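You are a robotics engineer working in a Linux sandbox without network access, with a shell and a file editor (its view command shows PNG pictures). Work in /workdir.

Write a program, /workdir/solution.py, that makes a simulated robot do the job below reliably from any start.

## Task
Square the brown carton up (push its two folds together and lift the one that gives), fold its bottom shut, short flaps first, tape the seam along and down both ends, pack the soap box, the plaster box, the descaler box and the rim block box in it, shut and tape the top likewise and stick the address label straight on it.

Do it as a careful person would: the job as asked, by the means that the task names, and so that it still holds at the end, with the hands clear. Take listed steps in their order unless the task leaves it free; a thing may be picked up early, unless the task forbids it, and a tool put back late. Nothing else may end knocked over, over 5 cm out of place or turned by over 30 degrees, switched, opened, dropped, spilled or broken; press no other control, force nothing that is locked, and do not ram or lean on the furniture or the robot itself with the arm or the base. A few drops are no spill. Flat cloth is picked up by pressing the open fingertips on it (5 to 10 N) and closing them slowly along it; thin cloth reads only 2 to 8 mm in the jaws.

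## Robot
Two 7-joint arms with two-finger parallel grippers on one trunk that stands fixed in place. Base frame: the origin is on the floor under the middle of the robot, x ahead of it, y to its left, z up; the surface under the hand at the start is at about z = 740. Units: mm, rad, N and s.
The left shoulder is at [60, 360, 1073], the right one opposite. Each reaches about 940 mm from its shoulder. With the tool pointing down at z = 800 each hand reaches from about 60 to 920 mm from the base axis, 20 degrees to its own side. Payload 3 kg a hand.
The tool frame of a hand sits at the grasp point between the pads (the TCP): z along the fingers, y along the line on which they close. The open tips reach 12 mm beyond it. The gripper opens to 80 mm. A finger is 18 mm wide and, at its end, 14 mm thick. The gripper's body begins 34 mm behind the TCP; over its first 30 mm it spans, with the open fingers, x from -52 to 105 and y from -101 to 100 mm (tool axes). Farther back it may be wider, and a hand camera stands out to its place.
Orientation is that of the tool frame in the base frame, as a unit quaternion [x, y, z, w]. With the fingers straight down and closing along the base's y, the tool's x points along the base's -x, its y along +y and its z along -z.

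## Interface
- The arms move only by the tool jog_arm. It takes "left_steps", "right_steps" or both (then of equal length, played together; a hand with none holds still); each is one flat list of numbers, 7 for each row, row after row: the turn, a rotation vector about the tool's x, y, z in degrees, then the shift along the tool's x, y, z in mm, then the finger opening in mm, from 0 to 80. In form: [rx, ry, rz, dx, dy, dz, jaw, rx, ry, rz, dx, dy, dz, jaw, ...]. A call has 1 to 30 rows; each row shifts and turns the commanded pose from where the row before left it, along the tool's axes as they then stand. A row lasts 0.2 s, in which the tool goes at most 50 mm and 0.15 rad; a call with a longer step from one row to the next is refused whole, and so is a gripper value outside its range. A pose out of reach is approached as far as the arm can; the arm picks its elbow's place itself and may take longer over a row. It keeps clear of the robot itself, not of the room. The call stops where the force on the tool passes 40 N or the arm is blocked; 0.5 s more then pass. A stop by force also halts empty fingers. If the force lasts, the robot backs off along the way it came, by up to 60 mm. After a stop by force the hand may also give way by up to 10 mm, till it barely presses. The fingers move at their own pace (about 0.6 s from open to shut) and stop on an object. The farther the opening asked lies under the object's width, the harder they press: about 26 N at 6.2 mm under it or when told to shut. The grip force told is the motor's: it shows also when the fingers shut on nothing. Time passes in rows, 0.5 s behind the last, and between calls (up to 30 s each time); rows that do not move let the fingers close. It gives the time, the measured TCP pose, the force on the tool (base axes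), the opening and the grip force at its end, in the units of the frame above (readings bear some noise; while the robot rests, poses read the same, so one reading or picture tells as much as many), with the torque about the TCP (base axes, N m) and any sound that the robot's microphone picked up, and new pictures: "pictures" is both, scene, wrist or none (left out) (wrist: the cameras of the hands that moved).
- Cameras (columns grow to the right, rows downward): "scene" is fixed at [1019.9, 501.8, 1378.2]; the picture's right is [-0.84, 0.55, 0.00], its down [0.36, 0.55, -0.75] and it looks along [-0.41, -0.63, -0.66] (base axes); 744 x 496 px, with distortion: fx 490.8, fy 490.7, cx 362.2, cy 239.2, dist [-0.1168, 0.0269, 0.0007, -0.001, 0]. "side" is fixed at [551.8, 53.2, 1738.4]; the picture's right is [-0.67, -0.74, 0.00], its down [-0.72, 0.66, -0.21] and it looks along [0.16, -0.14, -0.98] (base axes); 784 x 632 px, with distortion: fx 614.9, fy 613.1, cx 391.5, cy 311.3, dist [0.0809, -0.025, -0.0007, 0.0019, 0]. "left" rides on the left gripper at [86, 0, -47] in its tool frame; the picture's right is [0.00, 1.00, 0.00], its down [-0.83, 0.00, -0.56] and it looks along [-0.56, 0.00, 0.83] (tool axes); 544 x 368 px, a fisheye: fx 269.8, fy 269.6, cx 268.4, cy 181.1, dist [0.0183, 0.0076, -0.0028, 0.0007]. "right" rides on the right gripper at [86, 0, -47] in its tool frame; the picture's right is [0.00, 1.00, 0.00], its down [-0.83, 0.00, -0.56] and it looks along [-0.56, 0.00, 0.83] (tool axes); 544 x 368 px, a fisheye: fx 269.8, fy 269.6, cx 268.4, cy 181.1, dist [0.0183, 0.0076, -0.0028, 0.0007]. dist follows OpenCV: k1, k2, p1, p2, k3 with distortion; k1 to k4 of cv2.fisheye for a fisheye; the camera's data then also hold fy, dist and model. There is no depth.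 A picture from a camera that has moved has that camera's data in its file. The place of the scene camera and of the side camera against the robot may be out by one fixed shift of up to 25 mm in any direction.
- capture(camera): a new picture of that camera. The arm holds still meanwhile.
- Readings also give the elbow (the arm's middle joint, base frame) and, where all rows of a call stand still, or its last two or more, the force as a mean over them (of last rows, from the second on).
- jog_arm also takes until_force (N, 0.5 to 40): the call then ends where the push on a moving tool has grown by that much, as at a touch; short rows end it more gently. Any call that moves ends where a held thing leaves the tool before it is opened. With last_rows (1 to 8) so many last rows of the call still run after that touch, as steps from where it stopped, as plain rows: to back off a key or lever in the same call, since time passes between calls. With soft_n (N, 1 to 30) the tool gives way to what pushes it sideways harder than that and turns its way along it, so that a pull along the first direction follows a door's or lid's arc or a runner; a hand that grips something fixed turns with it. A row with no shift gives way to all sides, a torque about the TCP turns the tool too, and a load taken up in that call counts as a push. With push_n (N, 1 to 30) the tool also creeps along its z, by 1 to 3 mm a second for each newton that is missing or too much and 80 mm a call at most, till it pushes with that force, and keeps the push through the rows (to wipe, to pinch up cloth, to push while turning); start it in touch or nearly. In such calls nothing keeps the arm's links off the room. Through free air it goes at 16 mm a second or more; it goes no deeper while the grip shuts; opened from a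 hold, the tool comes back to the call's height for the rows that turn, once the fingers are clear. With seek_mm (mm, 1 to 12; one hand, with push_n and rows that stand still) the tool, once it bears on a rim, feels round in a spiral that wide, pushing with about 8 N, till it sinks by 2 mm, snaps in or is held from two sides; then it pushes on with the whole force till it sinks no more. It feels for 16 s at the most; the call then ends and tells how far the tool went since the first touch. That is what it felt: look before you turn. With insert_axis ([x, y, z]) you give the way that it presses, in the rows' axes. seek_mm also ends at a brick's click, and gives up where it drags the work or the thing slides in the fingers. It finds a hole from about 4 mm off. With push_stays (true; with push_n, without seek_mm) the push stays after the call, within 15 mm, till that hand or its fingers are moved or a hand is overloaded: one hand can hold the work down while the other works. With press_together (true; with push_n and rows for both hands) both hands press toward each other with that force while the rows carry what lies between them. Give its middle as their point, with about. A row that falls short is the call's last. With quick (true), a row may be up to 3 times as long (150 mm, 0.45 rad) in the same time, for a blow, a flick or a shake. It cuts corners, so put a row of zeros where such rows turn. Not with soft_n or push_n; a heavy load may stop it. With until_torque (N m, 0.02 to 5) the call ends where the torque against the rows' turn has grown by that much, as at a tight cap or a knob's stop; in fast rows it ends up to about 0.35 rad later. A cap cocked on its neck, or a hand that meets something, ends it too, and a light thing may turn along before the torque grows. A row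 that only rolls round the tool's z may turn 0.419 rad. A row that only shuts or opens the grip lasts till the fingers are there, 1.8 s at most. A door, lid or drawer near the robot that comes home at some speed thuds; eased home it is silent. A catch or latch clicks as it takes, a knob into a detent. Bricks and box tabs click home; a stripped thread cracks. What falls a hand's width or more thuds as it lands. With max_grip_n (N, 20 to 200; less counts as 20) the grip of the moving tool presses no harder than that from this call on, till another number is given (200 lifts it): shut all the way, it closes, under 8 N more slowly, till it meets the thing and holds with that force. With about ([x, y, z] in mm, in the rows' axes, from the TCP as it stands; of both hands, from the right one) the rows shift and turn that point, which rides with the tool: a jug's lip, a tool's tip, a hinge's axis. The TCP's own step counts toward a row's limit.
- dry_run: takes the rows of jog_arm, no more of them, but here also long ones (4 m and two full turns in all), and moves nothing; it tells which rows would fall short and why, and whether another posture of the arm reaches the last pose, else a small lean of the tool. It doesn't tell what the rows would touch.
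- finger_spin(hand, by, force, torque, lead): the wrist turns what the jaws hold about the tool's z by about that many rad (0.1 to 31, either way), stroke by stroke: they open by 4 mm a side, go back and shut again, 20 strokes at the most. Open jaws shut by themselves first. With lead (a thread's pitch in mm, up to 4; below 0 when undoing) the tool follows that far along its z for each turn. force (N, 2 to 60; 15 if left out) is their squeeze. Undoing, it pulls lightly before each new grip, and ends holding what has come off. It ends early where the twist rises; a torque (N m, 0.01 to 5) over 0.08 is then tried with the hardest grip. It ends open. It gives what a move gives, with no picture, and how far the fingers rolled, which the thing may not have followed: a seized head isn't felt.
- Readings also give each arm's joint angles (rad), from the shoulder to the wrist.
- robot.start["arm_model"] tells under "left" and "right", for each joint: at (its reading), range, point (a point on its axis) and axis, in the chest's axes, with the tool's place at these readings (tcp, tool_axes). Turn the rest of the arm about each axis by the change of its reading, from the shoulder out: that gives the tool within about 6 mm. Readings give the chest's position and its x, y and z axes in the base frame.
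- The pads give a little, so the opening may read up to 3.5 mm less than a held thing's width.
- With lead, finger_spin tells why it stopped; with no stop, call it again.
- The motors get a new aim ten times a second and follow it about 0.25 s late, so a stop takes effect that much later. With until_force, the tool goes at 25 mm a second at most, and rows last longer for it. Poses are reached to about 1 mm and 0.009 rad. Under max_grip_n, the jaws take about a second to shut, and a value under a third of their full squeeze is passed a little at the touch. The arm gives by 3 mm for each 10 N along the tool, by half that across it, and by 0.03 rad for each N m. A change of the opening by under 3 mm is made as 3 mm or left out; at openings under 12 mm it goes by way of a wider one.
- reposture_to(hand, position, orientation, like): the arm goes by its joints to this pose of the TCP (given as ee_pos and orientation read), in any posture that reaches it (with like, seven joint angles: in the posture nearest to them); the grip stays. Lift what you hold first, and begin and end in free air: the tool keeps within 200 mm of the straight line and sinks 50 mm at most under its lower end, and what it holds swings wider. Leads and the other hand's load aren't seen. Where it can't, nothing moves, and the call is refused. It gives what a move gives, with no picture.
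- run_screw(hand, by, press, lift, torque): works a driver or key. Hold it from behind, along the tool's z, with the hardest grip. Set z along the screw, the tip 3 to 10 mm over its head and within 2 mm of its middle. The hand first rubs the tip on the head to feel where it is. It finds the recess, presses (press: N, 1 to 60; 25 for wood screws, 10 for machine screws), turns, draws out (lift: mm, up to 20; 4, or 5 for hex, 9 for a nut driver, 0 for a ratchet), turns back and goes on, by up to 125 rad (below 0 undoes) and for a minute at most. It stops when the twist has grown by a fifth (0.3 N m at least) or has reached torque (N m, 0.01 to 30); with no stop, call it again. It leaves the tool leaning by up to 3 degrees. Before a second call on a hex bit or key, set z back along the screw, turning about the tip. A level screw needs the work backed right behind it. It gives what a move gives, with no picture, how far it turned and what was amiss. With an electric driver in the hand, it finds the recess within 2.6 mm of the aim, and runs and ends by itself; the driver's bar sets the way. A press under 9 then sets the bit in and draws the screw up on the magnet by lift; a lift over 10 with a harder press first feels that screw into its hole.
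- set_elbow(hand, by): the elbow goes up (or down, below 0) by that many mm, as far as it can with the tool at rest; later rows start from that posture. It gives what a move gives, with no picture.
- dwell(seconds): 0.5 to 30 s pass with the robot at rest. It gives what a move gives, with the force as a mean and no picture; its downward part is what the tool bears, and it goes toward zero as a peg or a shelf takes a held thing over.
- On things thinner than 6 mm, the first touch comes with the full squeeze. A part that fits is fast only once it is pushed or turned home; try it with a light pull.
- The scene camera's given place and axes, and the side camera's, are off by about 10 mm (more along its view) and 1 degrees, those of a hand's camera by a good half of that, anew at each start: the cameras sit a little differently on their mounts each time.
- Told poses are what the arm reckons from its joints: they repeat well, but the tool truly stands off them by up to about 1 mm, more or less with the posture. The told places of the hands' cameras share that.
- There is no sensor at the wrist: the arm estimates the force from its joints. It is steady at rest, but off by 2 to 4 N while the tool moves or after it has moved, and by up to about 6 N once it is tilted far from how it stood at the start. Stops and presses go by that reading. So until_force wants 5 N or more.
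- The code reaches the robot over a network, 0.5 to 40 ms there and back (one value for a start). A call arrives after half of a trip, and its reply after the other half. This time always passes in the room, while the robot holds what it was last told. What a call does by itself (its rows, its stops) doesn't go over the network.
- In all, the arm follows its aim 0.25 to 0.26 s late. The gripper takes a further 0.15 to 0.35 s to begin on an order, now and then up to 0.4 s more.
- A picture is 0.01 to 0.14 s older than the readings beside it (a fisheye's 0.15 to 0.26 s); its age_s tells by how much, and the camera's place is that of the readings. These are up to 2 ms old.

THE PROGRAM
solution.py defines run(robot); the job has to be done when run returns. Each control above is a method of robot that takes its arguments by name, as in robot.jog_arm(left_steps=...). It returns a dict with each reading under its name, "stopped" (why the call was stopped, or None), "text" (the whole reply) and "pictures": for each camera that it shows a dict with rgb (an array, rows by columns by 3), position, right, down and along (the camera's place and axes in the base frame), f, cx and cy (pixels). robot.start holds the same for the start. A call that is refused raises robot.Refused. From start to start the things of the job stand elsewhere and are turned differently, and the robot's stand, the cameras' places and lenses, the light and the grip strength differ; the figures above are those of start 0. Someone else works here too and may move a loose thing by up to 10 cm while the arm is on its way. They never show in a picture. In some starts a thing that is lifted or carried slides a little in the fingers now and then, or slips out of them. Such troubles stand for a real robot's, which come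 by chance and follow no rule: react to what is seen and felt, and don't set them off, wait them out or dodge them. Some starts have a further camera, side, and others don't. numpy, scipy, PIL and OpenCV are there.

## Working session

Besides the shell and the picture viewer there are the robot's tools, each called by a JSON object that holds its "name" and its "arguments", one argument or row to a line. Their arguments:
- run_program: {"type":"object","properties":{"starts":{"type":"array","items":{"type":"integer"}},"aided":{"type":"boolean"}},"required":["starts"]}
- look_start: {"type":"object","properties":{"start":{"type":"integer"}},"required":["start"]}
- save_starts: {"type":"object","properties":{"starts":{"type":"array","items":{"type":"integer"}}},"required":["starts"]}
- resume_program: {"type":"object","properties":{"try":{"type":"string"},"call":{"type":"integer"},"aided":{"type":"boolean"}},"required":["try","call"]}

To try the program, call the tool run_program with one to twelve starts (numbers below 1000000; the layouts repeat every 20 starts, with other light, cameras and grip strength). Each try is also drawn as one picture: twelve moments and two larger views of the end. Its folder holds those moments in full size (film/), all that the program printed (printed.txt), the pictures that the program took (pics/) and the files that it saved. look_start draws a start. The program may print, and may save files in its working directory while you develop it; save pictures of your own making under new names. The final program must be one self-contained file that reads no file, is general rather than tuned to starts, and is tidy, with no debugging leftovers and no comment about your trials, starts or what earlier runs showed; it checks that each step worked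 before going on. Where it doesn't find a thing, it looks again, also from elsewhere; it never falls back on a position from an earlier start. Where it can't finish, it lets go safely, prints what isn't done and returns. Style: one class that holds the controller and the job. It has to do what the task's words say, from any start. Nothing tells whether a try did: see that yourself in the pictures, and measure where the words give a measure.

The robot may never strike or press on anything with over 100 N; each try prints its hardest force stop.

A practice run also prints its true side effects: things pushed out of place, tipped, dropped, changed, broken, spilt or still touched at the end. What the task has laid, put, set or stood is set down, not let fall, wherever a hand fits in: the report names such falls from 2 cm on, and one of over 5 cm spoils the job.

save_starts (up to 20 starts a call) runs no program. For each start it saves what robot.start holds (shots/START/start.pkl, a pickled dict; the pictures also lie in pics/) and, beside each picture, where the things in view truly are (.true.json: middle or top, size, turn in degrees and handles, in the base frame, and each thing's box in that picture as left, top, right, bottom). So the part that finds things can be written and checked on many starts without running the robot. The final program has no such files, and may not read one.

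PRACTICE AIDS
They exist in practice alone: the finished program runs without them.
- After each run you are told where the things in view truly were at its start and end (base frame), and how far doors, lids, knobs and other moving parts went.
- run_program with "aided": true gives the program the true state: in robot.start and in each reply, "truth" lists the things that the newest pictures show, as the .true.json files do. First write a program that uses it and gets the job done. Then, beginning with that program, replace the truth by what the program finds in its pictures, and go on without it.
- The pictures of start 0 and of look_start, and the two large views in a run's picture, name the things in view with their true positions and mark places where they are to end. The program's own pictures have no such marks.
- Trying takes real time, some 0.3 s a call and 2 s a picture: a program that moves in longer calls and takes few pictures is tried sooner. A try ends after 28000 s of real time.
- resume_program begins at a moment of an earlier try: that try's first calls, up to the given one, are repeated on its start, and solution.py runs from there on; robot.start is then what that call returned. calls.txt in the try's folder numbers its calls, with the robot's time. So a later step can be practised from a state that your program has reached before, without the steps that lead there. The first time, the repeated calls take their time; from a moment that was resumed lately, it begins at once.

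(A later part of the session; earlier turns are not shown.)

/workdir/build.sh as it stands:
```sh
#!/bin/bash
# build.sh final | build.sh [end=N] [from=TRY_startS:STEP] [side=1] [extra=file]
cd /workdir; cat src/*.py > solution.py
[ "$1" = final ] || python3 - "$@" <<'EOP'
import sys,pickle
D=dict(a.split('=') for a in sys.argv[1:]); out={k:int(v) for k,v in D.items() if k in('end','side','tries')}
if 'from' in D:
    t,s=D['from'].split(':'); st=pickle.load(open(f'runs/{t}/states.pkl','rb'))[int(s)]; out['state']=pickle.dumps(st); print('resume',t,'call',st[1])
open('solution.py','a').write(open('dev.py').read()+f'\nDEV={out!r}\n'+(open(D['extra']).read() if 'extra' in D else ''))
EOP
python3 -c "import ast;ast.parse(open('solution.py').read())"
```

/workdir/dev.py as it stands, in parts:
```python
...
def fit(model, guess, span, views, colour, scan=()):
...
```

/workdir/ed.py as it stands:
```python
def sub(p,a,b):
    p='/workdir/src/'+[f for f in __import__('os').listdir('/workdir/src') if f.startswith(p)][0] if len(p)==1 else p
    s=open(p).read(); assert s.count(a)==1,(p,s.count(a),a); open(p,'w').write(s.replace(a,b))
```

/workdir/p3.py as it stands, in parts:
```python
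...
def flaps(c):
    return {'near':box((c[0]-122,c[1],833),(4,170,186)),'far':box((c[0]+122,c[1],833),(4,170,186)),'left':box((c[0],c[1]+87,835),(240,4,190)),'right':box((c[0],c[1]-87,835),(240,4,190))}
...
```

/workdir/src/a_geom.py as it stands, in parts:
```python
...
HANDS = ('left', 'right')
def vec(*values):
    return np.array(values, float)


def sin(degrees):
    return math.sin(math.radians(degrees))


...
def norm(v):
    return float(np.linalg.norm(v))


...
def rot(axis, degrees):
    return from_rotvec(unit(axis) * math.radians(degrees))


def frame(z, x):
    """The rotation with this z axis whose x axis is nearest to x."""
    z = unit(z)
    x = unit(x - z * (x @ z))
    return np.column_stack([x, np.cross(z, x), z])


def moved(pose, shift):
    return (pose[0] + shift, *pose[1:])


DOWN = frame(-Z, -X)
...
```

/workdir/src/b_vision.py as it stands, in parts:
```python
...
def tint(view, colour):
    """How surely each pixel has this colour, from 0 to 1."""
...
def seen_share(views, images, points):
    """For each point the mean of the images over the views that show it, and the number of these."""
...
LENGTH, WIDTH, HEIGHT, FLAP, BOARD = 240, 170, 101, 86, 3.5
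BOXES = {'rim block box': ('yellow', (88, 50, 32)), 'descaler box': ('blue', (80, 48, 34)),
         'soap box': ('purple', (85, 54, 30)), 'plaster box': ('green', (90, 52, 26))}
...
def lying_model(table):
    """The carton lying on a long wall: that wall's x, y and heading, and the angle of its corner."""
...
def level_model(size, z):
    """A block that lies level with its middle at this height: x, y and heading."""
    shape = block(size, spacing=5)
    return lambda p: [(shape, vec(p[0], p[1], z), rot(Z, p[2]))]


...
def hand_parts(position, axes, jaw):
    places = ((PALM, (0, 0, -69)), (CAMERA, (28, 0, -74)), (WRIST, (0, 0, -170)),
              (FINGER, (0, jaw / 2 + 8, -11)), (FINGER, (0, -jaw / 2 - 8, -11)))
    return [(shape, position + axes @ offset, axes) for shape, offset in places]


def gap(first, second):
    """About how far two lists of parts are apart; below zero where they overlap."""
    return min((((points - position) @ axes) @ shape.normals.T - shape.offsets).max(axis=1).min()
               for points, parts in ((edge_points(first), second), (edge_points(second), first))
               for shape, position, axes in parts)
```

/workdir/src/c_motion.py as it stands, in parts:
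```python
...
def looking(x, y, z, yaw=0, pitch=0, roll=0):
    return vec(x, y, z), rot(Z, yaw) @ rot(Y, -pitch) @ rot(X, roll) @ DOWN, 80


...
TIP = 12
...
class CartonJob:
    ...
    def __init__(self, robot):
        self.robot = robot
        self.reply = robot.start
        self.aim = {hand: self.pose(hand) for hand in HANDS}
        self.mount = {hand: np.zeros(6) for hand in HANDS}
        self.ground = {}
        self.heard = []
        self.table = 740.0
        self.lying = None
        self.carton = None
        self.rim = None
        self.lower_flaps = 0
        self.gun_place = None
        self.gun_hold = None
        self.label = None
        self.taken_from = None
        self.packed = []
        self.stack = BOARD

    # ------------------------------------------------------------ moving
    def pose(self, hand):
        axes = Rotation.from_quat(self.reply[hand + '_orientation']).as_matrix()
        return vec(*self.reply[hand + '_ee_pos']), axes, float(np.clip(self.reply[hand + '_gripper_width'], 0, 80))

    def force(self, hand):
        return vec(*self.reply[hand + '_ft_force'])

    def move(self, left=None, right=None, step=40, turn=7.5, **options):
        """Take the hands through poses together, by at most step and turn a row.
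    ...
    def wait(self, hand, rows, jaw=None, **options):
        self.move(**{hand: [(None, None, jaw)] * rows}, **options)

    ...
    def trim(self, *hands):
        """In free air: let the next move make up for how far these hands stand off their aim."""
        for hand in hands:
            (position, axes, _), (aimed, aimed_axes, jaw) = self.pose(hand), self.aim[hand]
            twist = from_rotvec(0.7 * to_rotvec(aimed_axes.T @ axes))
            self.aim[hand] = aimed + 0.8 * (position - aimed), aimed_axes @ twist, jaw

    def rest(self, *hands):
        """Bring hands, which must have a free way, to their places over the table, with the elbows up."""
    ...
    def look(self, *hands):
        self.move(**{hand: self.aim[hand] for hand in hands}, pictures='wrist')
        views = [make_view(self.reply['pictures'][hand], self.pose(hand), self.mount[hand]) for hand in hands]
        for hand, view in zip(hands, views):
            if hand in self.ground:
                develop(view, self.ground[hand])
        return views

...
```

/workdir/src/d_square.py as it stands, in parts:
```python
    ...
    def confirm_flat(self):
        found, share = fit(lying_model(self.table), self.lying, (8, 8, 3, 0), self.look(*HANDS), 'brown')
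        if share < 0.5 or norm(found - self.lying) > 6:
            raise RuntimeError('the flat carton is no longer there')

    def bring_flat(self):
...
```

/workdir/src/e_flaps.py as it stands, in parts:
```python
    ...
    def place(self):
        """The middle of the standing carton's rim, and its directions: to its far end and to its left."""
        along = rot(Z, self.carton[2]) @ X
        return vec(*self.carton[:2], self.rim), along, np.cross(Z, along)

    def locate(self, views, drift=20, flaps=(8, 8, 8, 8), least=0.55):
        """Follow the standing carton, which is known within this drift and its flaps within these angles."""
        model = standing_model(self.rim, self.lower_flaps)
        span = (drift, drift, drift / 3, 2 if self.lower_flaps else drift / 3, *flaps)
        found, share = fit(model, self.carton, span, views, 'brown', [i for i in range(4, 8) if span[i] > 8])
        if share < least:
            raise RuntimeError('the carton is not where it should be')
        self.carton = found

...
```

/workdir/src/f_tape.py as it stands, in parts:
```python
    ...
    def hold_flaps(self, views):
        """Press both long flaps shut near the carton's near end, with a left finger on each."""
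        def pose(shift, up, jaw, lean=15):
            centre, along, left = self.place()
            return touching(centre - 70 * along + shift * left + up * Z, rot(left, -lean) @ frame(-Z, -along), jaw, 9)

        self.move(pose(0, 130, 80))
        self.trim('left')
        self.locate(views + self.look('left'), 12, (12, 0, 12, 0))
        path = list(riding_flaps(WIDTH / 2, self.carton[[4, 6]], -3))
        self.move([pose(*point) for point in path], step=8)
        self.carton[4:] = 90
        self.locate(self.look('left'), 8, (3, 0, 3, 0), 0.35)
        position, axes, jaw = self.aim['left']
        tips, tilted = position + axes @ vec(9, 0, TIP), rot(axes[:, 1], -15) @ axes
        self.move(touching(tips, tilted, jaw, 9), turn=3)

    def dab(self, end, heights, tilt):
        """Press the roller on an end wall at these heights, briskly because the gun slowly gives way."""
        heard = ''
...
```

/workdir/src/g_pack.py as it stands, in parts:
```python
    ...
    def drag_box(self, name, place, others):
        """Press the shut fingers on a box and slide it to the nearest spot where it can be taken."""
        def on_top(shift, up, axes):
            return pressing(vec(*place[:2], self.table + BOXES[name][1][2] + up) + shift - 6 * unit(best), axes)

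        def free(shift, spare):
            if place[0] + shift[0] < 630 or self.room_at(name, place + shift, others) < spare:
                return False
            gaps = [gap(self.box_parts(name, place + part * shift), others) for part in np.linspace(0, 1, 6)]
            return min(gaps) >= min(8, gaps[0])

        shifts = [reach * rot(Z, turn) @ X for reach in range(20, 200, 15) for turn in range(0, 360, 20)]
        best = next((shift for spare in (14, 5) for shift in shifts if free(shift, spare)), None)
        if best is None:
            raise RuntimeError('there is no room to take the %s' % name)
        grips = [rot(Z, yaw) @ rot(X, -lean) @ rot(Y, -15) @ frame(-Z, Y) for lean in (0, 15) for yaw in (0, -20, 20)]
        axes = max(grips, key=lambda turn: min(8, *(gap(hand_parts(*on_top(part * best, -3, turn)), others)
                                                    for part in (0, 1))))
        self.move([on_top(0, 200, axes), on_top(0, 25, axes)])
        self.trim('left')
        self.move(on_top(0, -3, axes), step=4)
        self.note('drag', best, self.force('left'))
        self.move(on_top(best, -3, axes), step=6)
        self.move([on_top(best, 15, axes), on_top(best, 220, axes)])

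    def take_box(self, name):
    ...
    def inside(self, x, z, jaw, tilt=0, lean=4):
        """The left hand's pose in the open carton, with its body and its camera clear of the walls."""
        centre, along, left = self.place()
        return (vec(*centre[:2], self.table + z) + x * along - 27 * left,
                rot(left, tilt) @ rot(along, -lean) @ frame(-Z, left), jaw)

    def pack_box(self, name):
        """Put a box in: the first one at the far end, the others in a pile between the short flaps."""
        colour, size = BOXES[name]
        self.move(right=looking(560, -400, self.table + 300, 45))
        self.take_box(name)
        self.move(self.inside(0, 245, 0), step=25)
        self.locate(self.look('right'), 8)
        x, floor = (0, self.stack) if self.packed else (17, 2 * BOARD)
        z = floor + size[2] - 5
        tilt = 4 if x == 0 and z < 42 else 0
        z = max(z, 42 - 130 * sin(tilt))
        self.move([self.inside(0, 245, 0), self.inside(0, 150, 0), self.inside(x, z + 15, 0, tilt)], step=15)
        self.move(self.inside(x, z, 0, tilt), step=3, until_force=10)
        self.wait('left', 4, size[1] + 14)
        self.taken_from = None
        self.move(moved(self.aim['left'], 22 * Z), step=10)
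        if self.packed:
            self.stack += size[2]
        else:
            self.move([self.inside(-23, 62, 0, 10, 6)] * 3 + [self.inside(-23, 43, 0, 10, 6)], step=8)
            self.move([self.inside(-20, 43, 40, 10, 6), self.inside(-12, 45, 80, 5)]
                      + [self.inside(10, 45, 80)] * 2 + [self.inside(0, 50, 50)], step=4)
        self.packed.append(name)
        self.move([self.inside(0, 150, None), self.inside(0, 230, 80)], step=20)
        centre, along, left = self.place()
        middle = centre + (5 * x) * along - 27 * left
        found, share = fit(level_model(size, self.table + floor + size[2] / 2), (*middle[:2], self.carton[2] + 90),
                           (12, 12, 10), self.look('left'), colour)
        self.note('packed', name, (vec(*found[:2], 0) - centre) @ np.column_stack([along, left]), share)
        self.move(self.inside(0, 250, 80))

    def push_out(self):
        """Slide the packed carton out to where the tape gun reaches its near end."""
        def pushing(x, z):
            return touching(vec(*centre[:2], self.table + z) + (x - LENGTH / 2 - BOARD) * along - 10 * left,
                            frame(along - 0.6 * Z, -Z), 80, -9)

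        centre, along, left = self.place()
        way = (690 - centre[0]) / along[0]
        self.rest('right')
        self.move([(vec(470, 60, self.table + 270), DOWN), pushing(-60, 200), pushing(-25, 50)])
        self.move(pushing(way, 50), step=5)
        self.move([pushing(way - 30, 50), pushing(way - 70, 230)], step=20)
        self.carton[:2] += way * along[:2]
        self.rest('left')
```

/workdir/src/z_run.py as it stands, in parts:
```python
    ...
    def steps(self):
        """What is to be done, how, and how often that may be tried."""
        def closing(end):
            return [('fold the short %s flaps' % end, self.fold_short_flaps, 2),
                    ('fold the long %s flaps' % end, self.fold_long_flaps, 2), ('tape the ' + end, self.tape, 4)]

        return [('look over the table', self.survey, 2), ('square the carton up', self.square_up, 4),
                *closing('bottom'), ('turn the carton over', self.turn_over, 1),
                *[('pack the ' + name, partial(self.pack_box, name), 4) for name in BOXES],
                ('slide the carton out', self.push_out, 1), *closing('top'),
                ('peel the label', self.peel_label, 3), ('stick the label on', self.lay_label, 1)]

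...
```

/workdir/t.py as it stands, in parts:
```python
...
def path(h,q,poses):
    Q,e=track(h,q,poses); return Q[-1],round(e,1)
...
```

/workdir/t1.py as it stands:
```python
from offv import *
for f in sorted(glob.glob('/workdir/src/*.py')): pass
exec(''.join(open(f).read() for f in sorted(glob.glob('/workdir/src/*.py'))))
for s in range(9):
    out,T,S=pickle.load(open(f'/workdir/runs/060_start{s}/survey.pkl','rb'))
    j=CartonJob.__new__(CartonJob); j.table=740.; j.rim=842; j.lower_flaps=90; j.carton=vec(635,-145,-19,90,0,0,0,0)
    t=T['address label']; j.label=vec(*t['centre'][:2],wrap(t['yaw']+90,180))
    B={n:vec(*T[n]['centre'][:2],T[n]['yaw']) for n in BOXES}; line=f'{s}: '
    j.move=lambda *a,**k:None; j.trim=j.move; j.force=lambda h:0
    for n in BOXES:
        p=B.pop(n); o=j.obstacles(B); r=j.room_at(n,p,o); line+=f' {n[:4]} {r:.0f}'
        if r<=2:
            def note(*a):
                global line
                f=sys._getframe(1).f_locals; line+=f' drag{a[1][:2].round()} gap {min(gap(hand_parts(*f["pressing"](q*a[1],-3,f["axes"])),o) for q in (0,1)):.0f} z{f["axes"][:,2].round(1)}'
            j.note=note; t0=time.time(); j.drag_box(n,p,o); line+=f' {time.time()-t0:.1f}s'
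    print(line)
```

```bash
cd /workdir && cat > /tmp/e.py <<'E'
import sys; sys.path.insert(0,'/workdir')
from ed import sub
sub('d','''        found, share = fit(lying_model(self.table), self.lying, (8, 8, 3, 0), self.look(*HANDS), 'brown')
        if share < 0.5 or norm(found - self.lying) > 6:
            raise RuntimeError('the flat carton is no longer there')
''','''        """From just above its folds: see that there is still card close inside all four of its edges."""
        views, axes = self.look(*HANDS), rot(Z, self.lying[2])
        run, side = np.tile(np.linspace(-1, 1, 21), (2, 1)), np.outer((-1, 1), np.ones(21))
        ring = np.stack([np.vstack([side, run]) * ((LENGTH + WIDTH) / 2 - 9) + WIDTH / 2,
                         np.vstack([run, side]) * (HEIGHT / 2 + FLAP - 9), np.full((4, 21), 8)], axis=-1)
        share, count = seen_share(views, [tint(view, 'brown') for view in views],
                                  vec(*self.lying[:2], self.table) + ring @ axes.T)
        if (share.sum(axis=1) < 0.7 * (count > 0).sum(axis=1)).any():
            raise RuntimeError('the flat carton is no longer there')
''')
sub('f','''        self.move([pose(*point) for point in path], step=8)
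        self.carton[4:] = 90
''','''        self.move([pose(*point) for point in path], step=8)
        for _ in range(3):
            position, axes, _ = self.pose('left')
            high = (position + axes @ vec(9, 0, TIP))[2] - self.rim - 2.2
            if high < 0.8 or self.force('left')[2] > 27:
                break
            self.move(moved(self.aim['left'], -min(1.3 * high, 5) * Z), step=3)
        self.carton[4:] = 90
''')
sub('g','''        grips = [rot(Z, yaw) @ rot(X, -lean) @ rot(Y, -15) @ frame(-Z, Y) for lean in (0, 15) for yaw in (0, -20, 20)]
        axes = max(grips, key=lambda turn: min(8, *(gap(hand_parts(*on_top(part * best, -3, turn)), others)
                                                    for part in (0, 1))))
        self.move([on_top(0, 200, axes), on_top(0, 25, axes)])
        self.trim('left')
        self.move(on_top(0, -3, axes), step=4)
''','''        grips = [rot(Z, yaw) @ rot(Y, -lean) @ turn for turn in (frame(-Z, Y), DOWN)
                 for lean in (15, 25) for yaw in (0, -25, 25)]
        axes = max(grips, key=lambda turn: min(12, *(gap(hand_parts(*on_top(part * best, -3, turn)), others)
                                                     for part in (0, 1))))
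        self.move([on_top(0, 200, axes)] * 5 + [on_top(0, 70, axes)])
        self.trim('left')
        if not self.move(on_top(0, 6, axes), step=5, until_force=10):
            raise RuntimeError('the fingers meet something over the %s' % name)
        self.move(on_top(0, -3, axes), step=3)
''')
sub('g','''    def pack_box(self, name):
        """Put a box in: the first one at the far end, the others in a pile between the short flaps."""
        colour, size = BOXES[name]
''','''    def see_inside(self, name, floor, xs):
        """Look into the carton for a box on this floor, about at one of these places: how far along it lies."""
        colour, size = BOXES[name]
        self.move([self.inside(0, 150, None), self.inside(0, 230, 80)], step=20)
        views = self.look(*HANDS)
        self.move(self.inside(0, 250, 80))
        self.locate(views, 15)
        centre, along, left = self.place()
        model = level_model(size, self.table + floor + size[2] / 2)
        fits = [fit(model, (*(centre + x * along - 27 * left)[:2], self.carton[2] + 90), (12, 12, 10), views[:1], colour)
                for x in xs]
        found, share = max(fits, key=lambda entry: entry[1])
        self.note('packed', name, (vec(*found[:2], 0) - centre) @ np.column_stack([along, left]), share)
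        if share < 0.3:
            raise RuntimeError('the %s does not lie in the carton as it should' % name)
        return (vec(*found[:2], 0) - centre) @ along

    def slide_to_end(self, name):
        """Reach down behind the first box and spread the fingers, which slides it to the far end."""
        for _ in range(3):
            self.move(self.inside(-23, 64, 0, 10, 6), step=15)
            self.wait('left', 4, 0, max_grip_n=200)
            if self.move(self.inside(-23, 43, 0, 10, 6), step=4, until_force=8):
                self.move([self.inside(-20, 43, 40, 10, 6), self.inside(-12, 45, 80, 5)]
                          + [self.inside(10, 45, 80)] * 2 + [self.inside(0, 50, 50)], step=4)
            if self.see_inside(name, 2 * BOARD, (90, 65, 40, 15)) > 72:
                return
            self.move(self.inside(0, 150, 0), step=20)
        raise RuntimeError('the %s does not slide to the end' % name)

    def pack_box(self, name):
        """Put a box in: the first one at the far end, the others in a pile between the short flaps."""
        size = BOXES[name][1]
''')
sub('g','''        x, floor = (0, self.stack) if self.packed else (17, 2 * BOARD)
''','''        x, floor = (0, self.stack) if self.packed else (18, 2 * BOARD)
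''')
s=open('/workdir/src/g_pack.py').read()
a=s.index("        self.move(self.inside(x, z, 0, tilt), step=3, until_force=10)"); b=s.index("    def push_out")
s=s[:a]+'''        self.move(self.inside(x, z, 0, tilt), step=3, until_force=10)
        if self.pose('left')[0][2] > self.table + z + 9:
            raise RuntimeError('the %s does not go down to its place' % name)
        self.wait('left', 4, size[1] + 14)
        self.taken_from = None
        self.move(moved(self.aim['left'], 22 * Z), step=10)
        self.packed.append(name)
        if x:
            self.slide_to_end(name)
        else:
            self.stack += size[2]
            self.see_inside(name, floor, (0,))

'''+s[b:]
open('/workdir/src/g_pack.py','w').write(s)
sub('e','least=0.55','least=0.4')
sub('f',"(3, 0, 3, 0), 0.35)","(3, 0, 3, 0), 0.3)")
E
python3 /tmp/e.py && sed -i 's/f\["pressing"\]/f["on_top"]/; s/j.move=lambda \*a,\*\*k:None; j.trim=j.move/j.move=lambda *a,**k:True; j.trim=j.move/' t1.py && python3 t1.py
```

```text
0:  rim  31 desc 16 soap -6 drag[-27.  22.] gap 20 z[ 0.3  0.  -1. ] 0.1s plas -16 drag[38. 32.] gap 13 z[ 0.3  0.  -1. ] 0.1s
1:  rim  33 desc 26 soap -51 drag[-61.  22.] gap 9 z[ 0.4  0.  -0.9] 0.2s plas -11 drag[-27.  22.] gap 13 z[ 0.3  0.  -1. ] 0.1s
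2:  rim  6 desc 21 soap 3 plas -22 drag[-16.  94.] gap 6 z[ 0.4  0.  -0.9] 0.2s
3:  rim  32 desc 19 soap -23 drag[-61.  22.] gap 17 z[ 0.4  0.  -0.9] 0.5s plas -22 drag[-50.  42.] gap 21 z[ 0.4  0.  -0.9] 0.1s
4:  rim  22 desc 17 soap 12 plas 10
5:  rim  10 desc 28 soap -19 drag[-80.   0.] gap 15 z[ 0.4  0.  -0.9] 0.2s plas 33
6:  rim  38 desc 10 soap 16 plas -23 drag[-75. -27.] gap 13 z[ 0.4  0.2 -0.9] 0.2s
7:  rim  29 desc 19 soap -19 drag[-50.   0.] gap 13 z[ 0.2  0.1 -1. ] 0.1s plas 12
8:  rim  15 desc 16 soap -19 drag[-50.   0.] gap 13 z[ 0.3  0.  -1. ] 0.1s plas -0 drag[10. 17.] gap 13 z[ 0.2 -0.1 -1. ] 0.1s
```

```bash
cd /workdir && cat > /tmp/e.py <<'E'
import sys; sys.path.insert(0,'/workdir')
from ed import sub
s=open('/workdir/src/g_pack.py').read()
a=s.index("    def see_inside"); b=s.index("    def push_out")
s=s[:a]+'''    def see_inside(self, name, xs):
        """Look into the carton for a packed box, about at one of these places: how far along it lies."""
        colour, size = BOXES[name]
        self.move(self.inside(0, 235, 80), self.watching(), step=30)
        views = self.look(*HANDS)
        self.locate(views, 15)
        centre, along, left = self.place()
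        model = level_model(size, self.table + self.packed[name] + size[2] / 2)
        fits = [fit(model, (*(centre + x * along - 27 * left)[:2], self.carton[2] + 90), (12, 12, 10), views[:1], colour)
                for x in xs]
        found, share = max(fits, key=lambda entry: entry[1])
        self.note('packed', name, (vec(*found[:2], 0) - centre) @ np.column_stack([along, left]), share)
        if share < 0.25:
            raise RuntimeError('the %s does not lie in the carton as it should' % name)
        return (vec(*found[:2], 0) - centre) @ along

    def watching(self):
        return looking(560, -400, self.table + 300, 45)

    def put_in(self, name, x, floor):
        """Fetch a box and set it down in the carton, this far along it, on a floor of this height."""
        _, width, height = BOXES[name][1]
        self.move(right=self.watching())
        self.take_box(name)
        self.move(self.inside(0, 245, 0), step=25)
        self.locate(self.look('right'), 8)
        z = floor + height - 5
        tilt = 4 if x == 0 and z < 42 else 0
        z = max(z, 42 - 130 * sin(tilt))
        self.move([self.inside(0, 245, 0), self.inside(0, 150, 0), self.inside(x, z + 22, 0, tilt)], step=15)
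        self.move(self.inside(x, z, 0, tilt), step=3, until_force=10)
        if self.pose('left')[0][2] > self.table + z + 9:
            raise RuntimeError('the %s does not go down to its place' % name)
        self.wait('left', 4, width + 14)
        self.taken_from = None
        self.packed[name] = floor
        self.move([moved(self.aim['left'], 22 * Z), self.inside(0, 150, None), self.inside(0, 235, None)], step=20)

    def pack_at_end(self, name):
        """Put a box in, then reach down behind it and spread the fingers, which slides it to the far end."""
        if name not in self.packed:
            self.put_in(name, 18, 2 * BOARD)
        for _ in range(3):
            if self.see_inside(name, (15, 40, 65, 90)) > 72:
                return
            self.move([self.inside(0, 150, 0), self.inside(-23, 64, 0, 10, 6)], step=15, max_grip_n=200)
            if self.move(self.inside(-23, 43, 0, 10, 6), step=4, until_force=8):
                self.move([self.inside(-20, 43, 40, 10, 6), self.inside(-12, 45, 80, 5)]
                          + [self.inside(10, 45, 80)] * 2 + [self.inside(0, 50, 50)], step=4)
            self.move([self.inside(0, 150, None), self.inside(0, 235, None)], step=20)
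        raise RuntimeError('the %s does not slide to the end' % name)

    def pack_on_pile(self, name):
        """Put a box on the pile in the middle, where the short flaps pass on both sides of it."""
        if name not in self.packed:
            self.put_in(name, 0, BOARD + sum(BOXES[below][1][2] for below in list(self.packed)[1:]))
        self.see_inside(name, (0,))

'''+s[b:]
s=s.replace("        self.rest('right')\n        self.move([(vec(470","        self.rest('right')\n        self.move([self.inside(0, 270, 80), (vec(470")
open('/workdir/src/g_pack.py','w').write(s)
sub('c','''        self.packed = []
        self.stack = BOARD
''','''        self.packed = {}
''')
sub('z','''                *[('pack the ' + name, partial(self.pack_box, name), 4) for name in BOXES],
''','''                *[('pack the ' + name, partial(self.pack_on_pile if i else self.pack_at_end, name), 4)
                  for i, name in enumerate(BOXES)],
''')
E
python3 /tmp/e.py && ./build.sh tries=2
```

```text
(no output)
```

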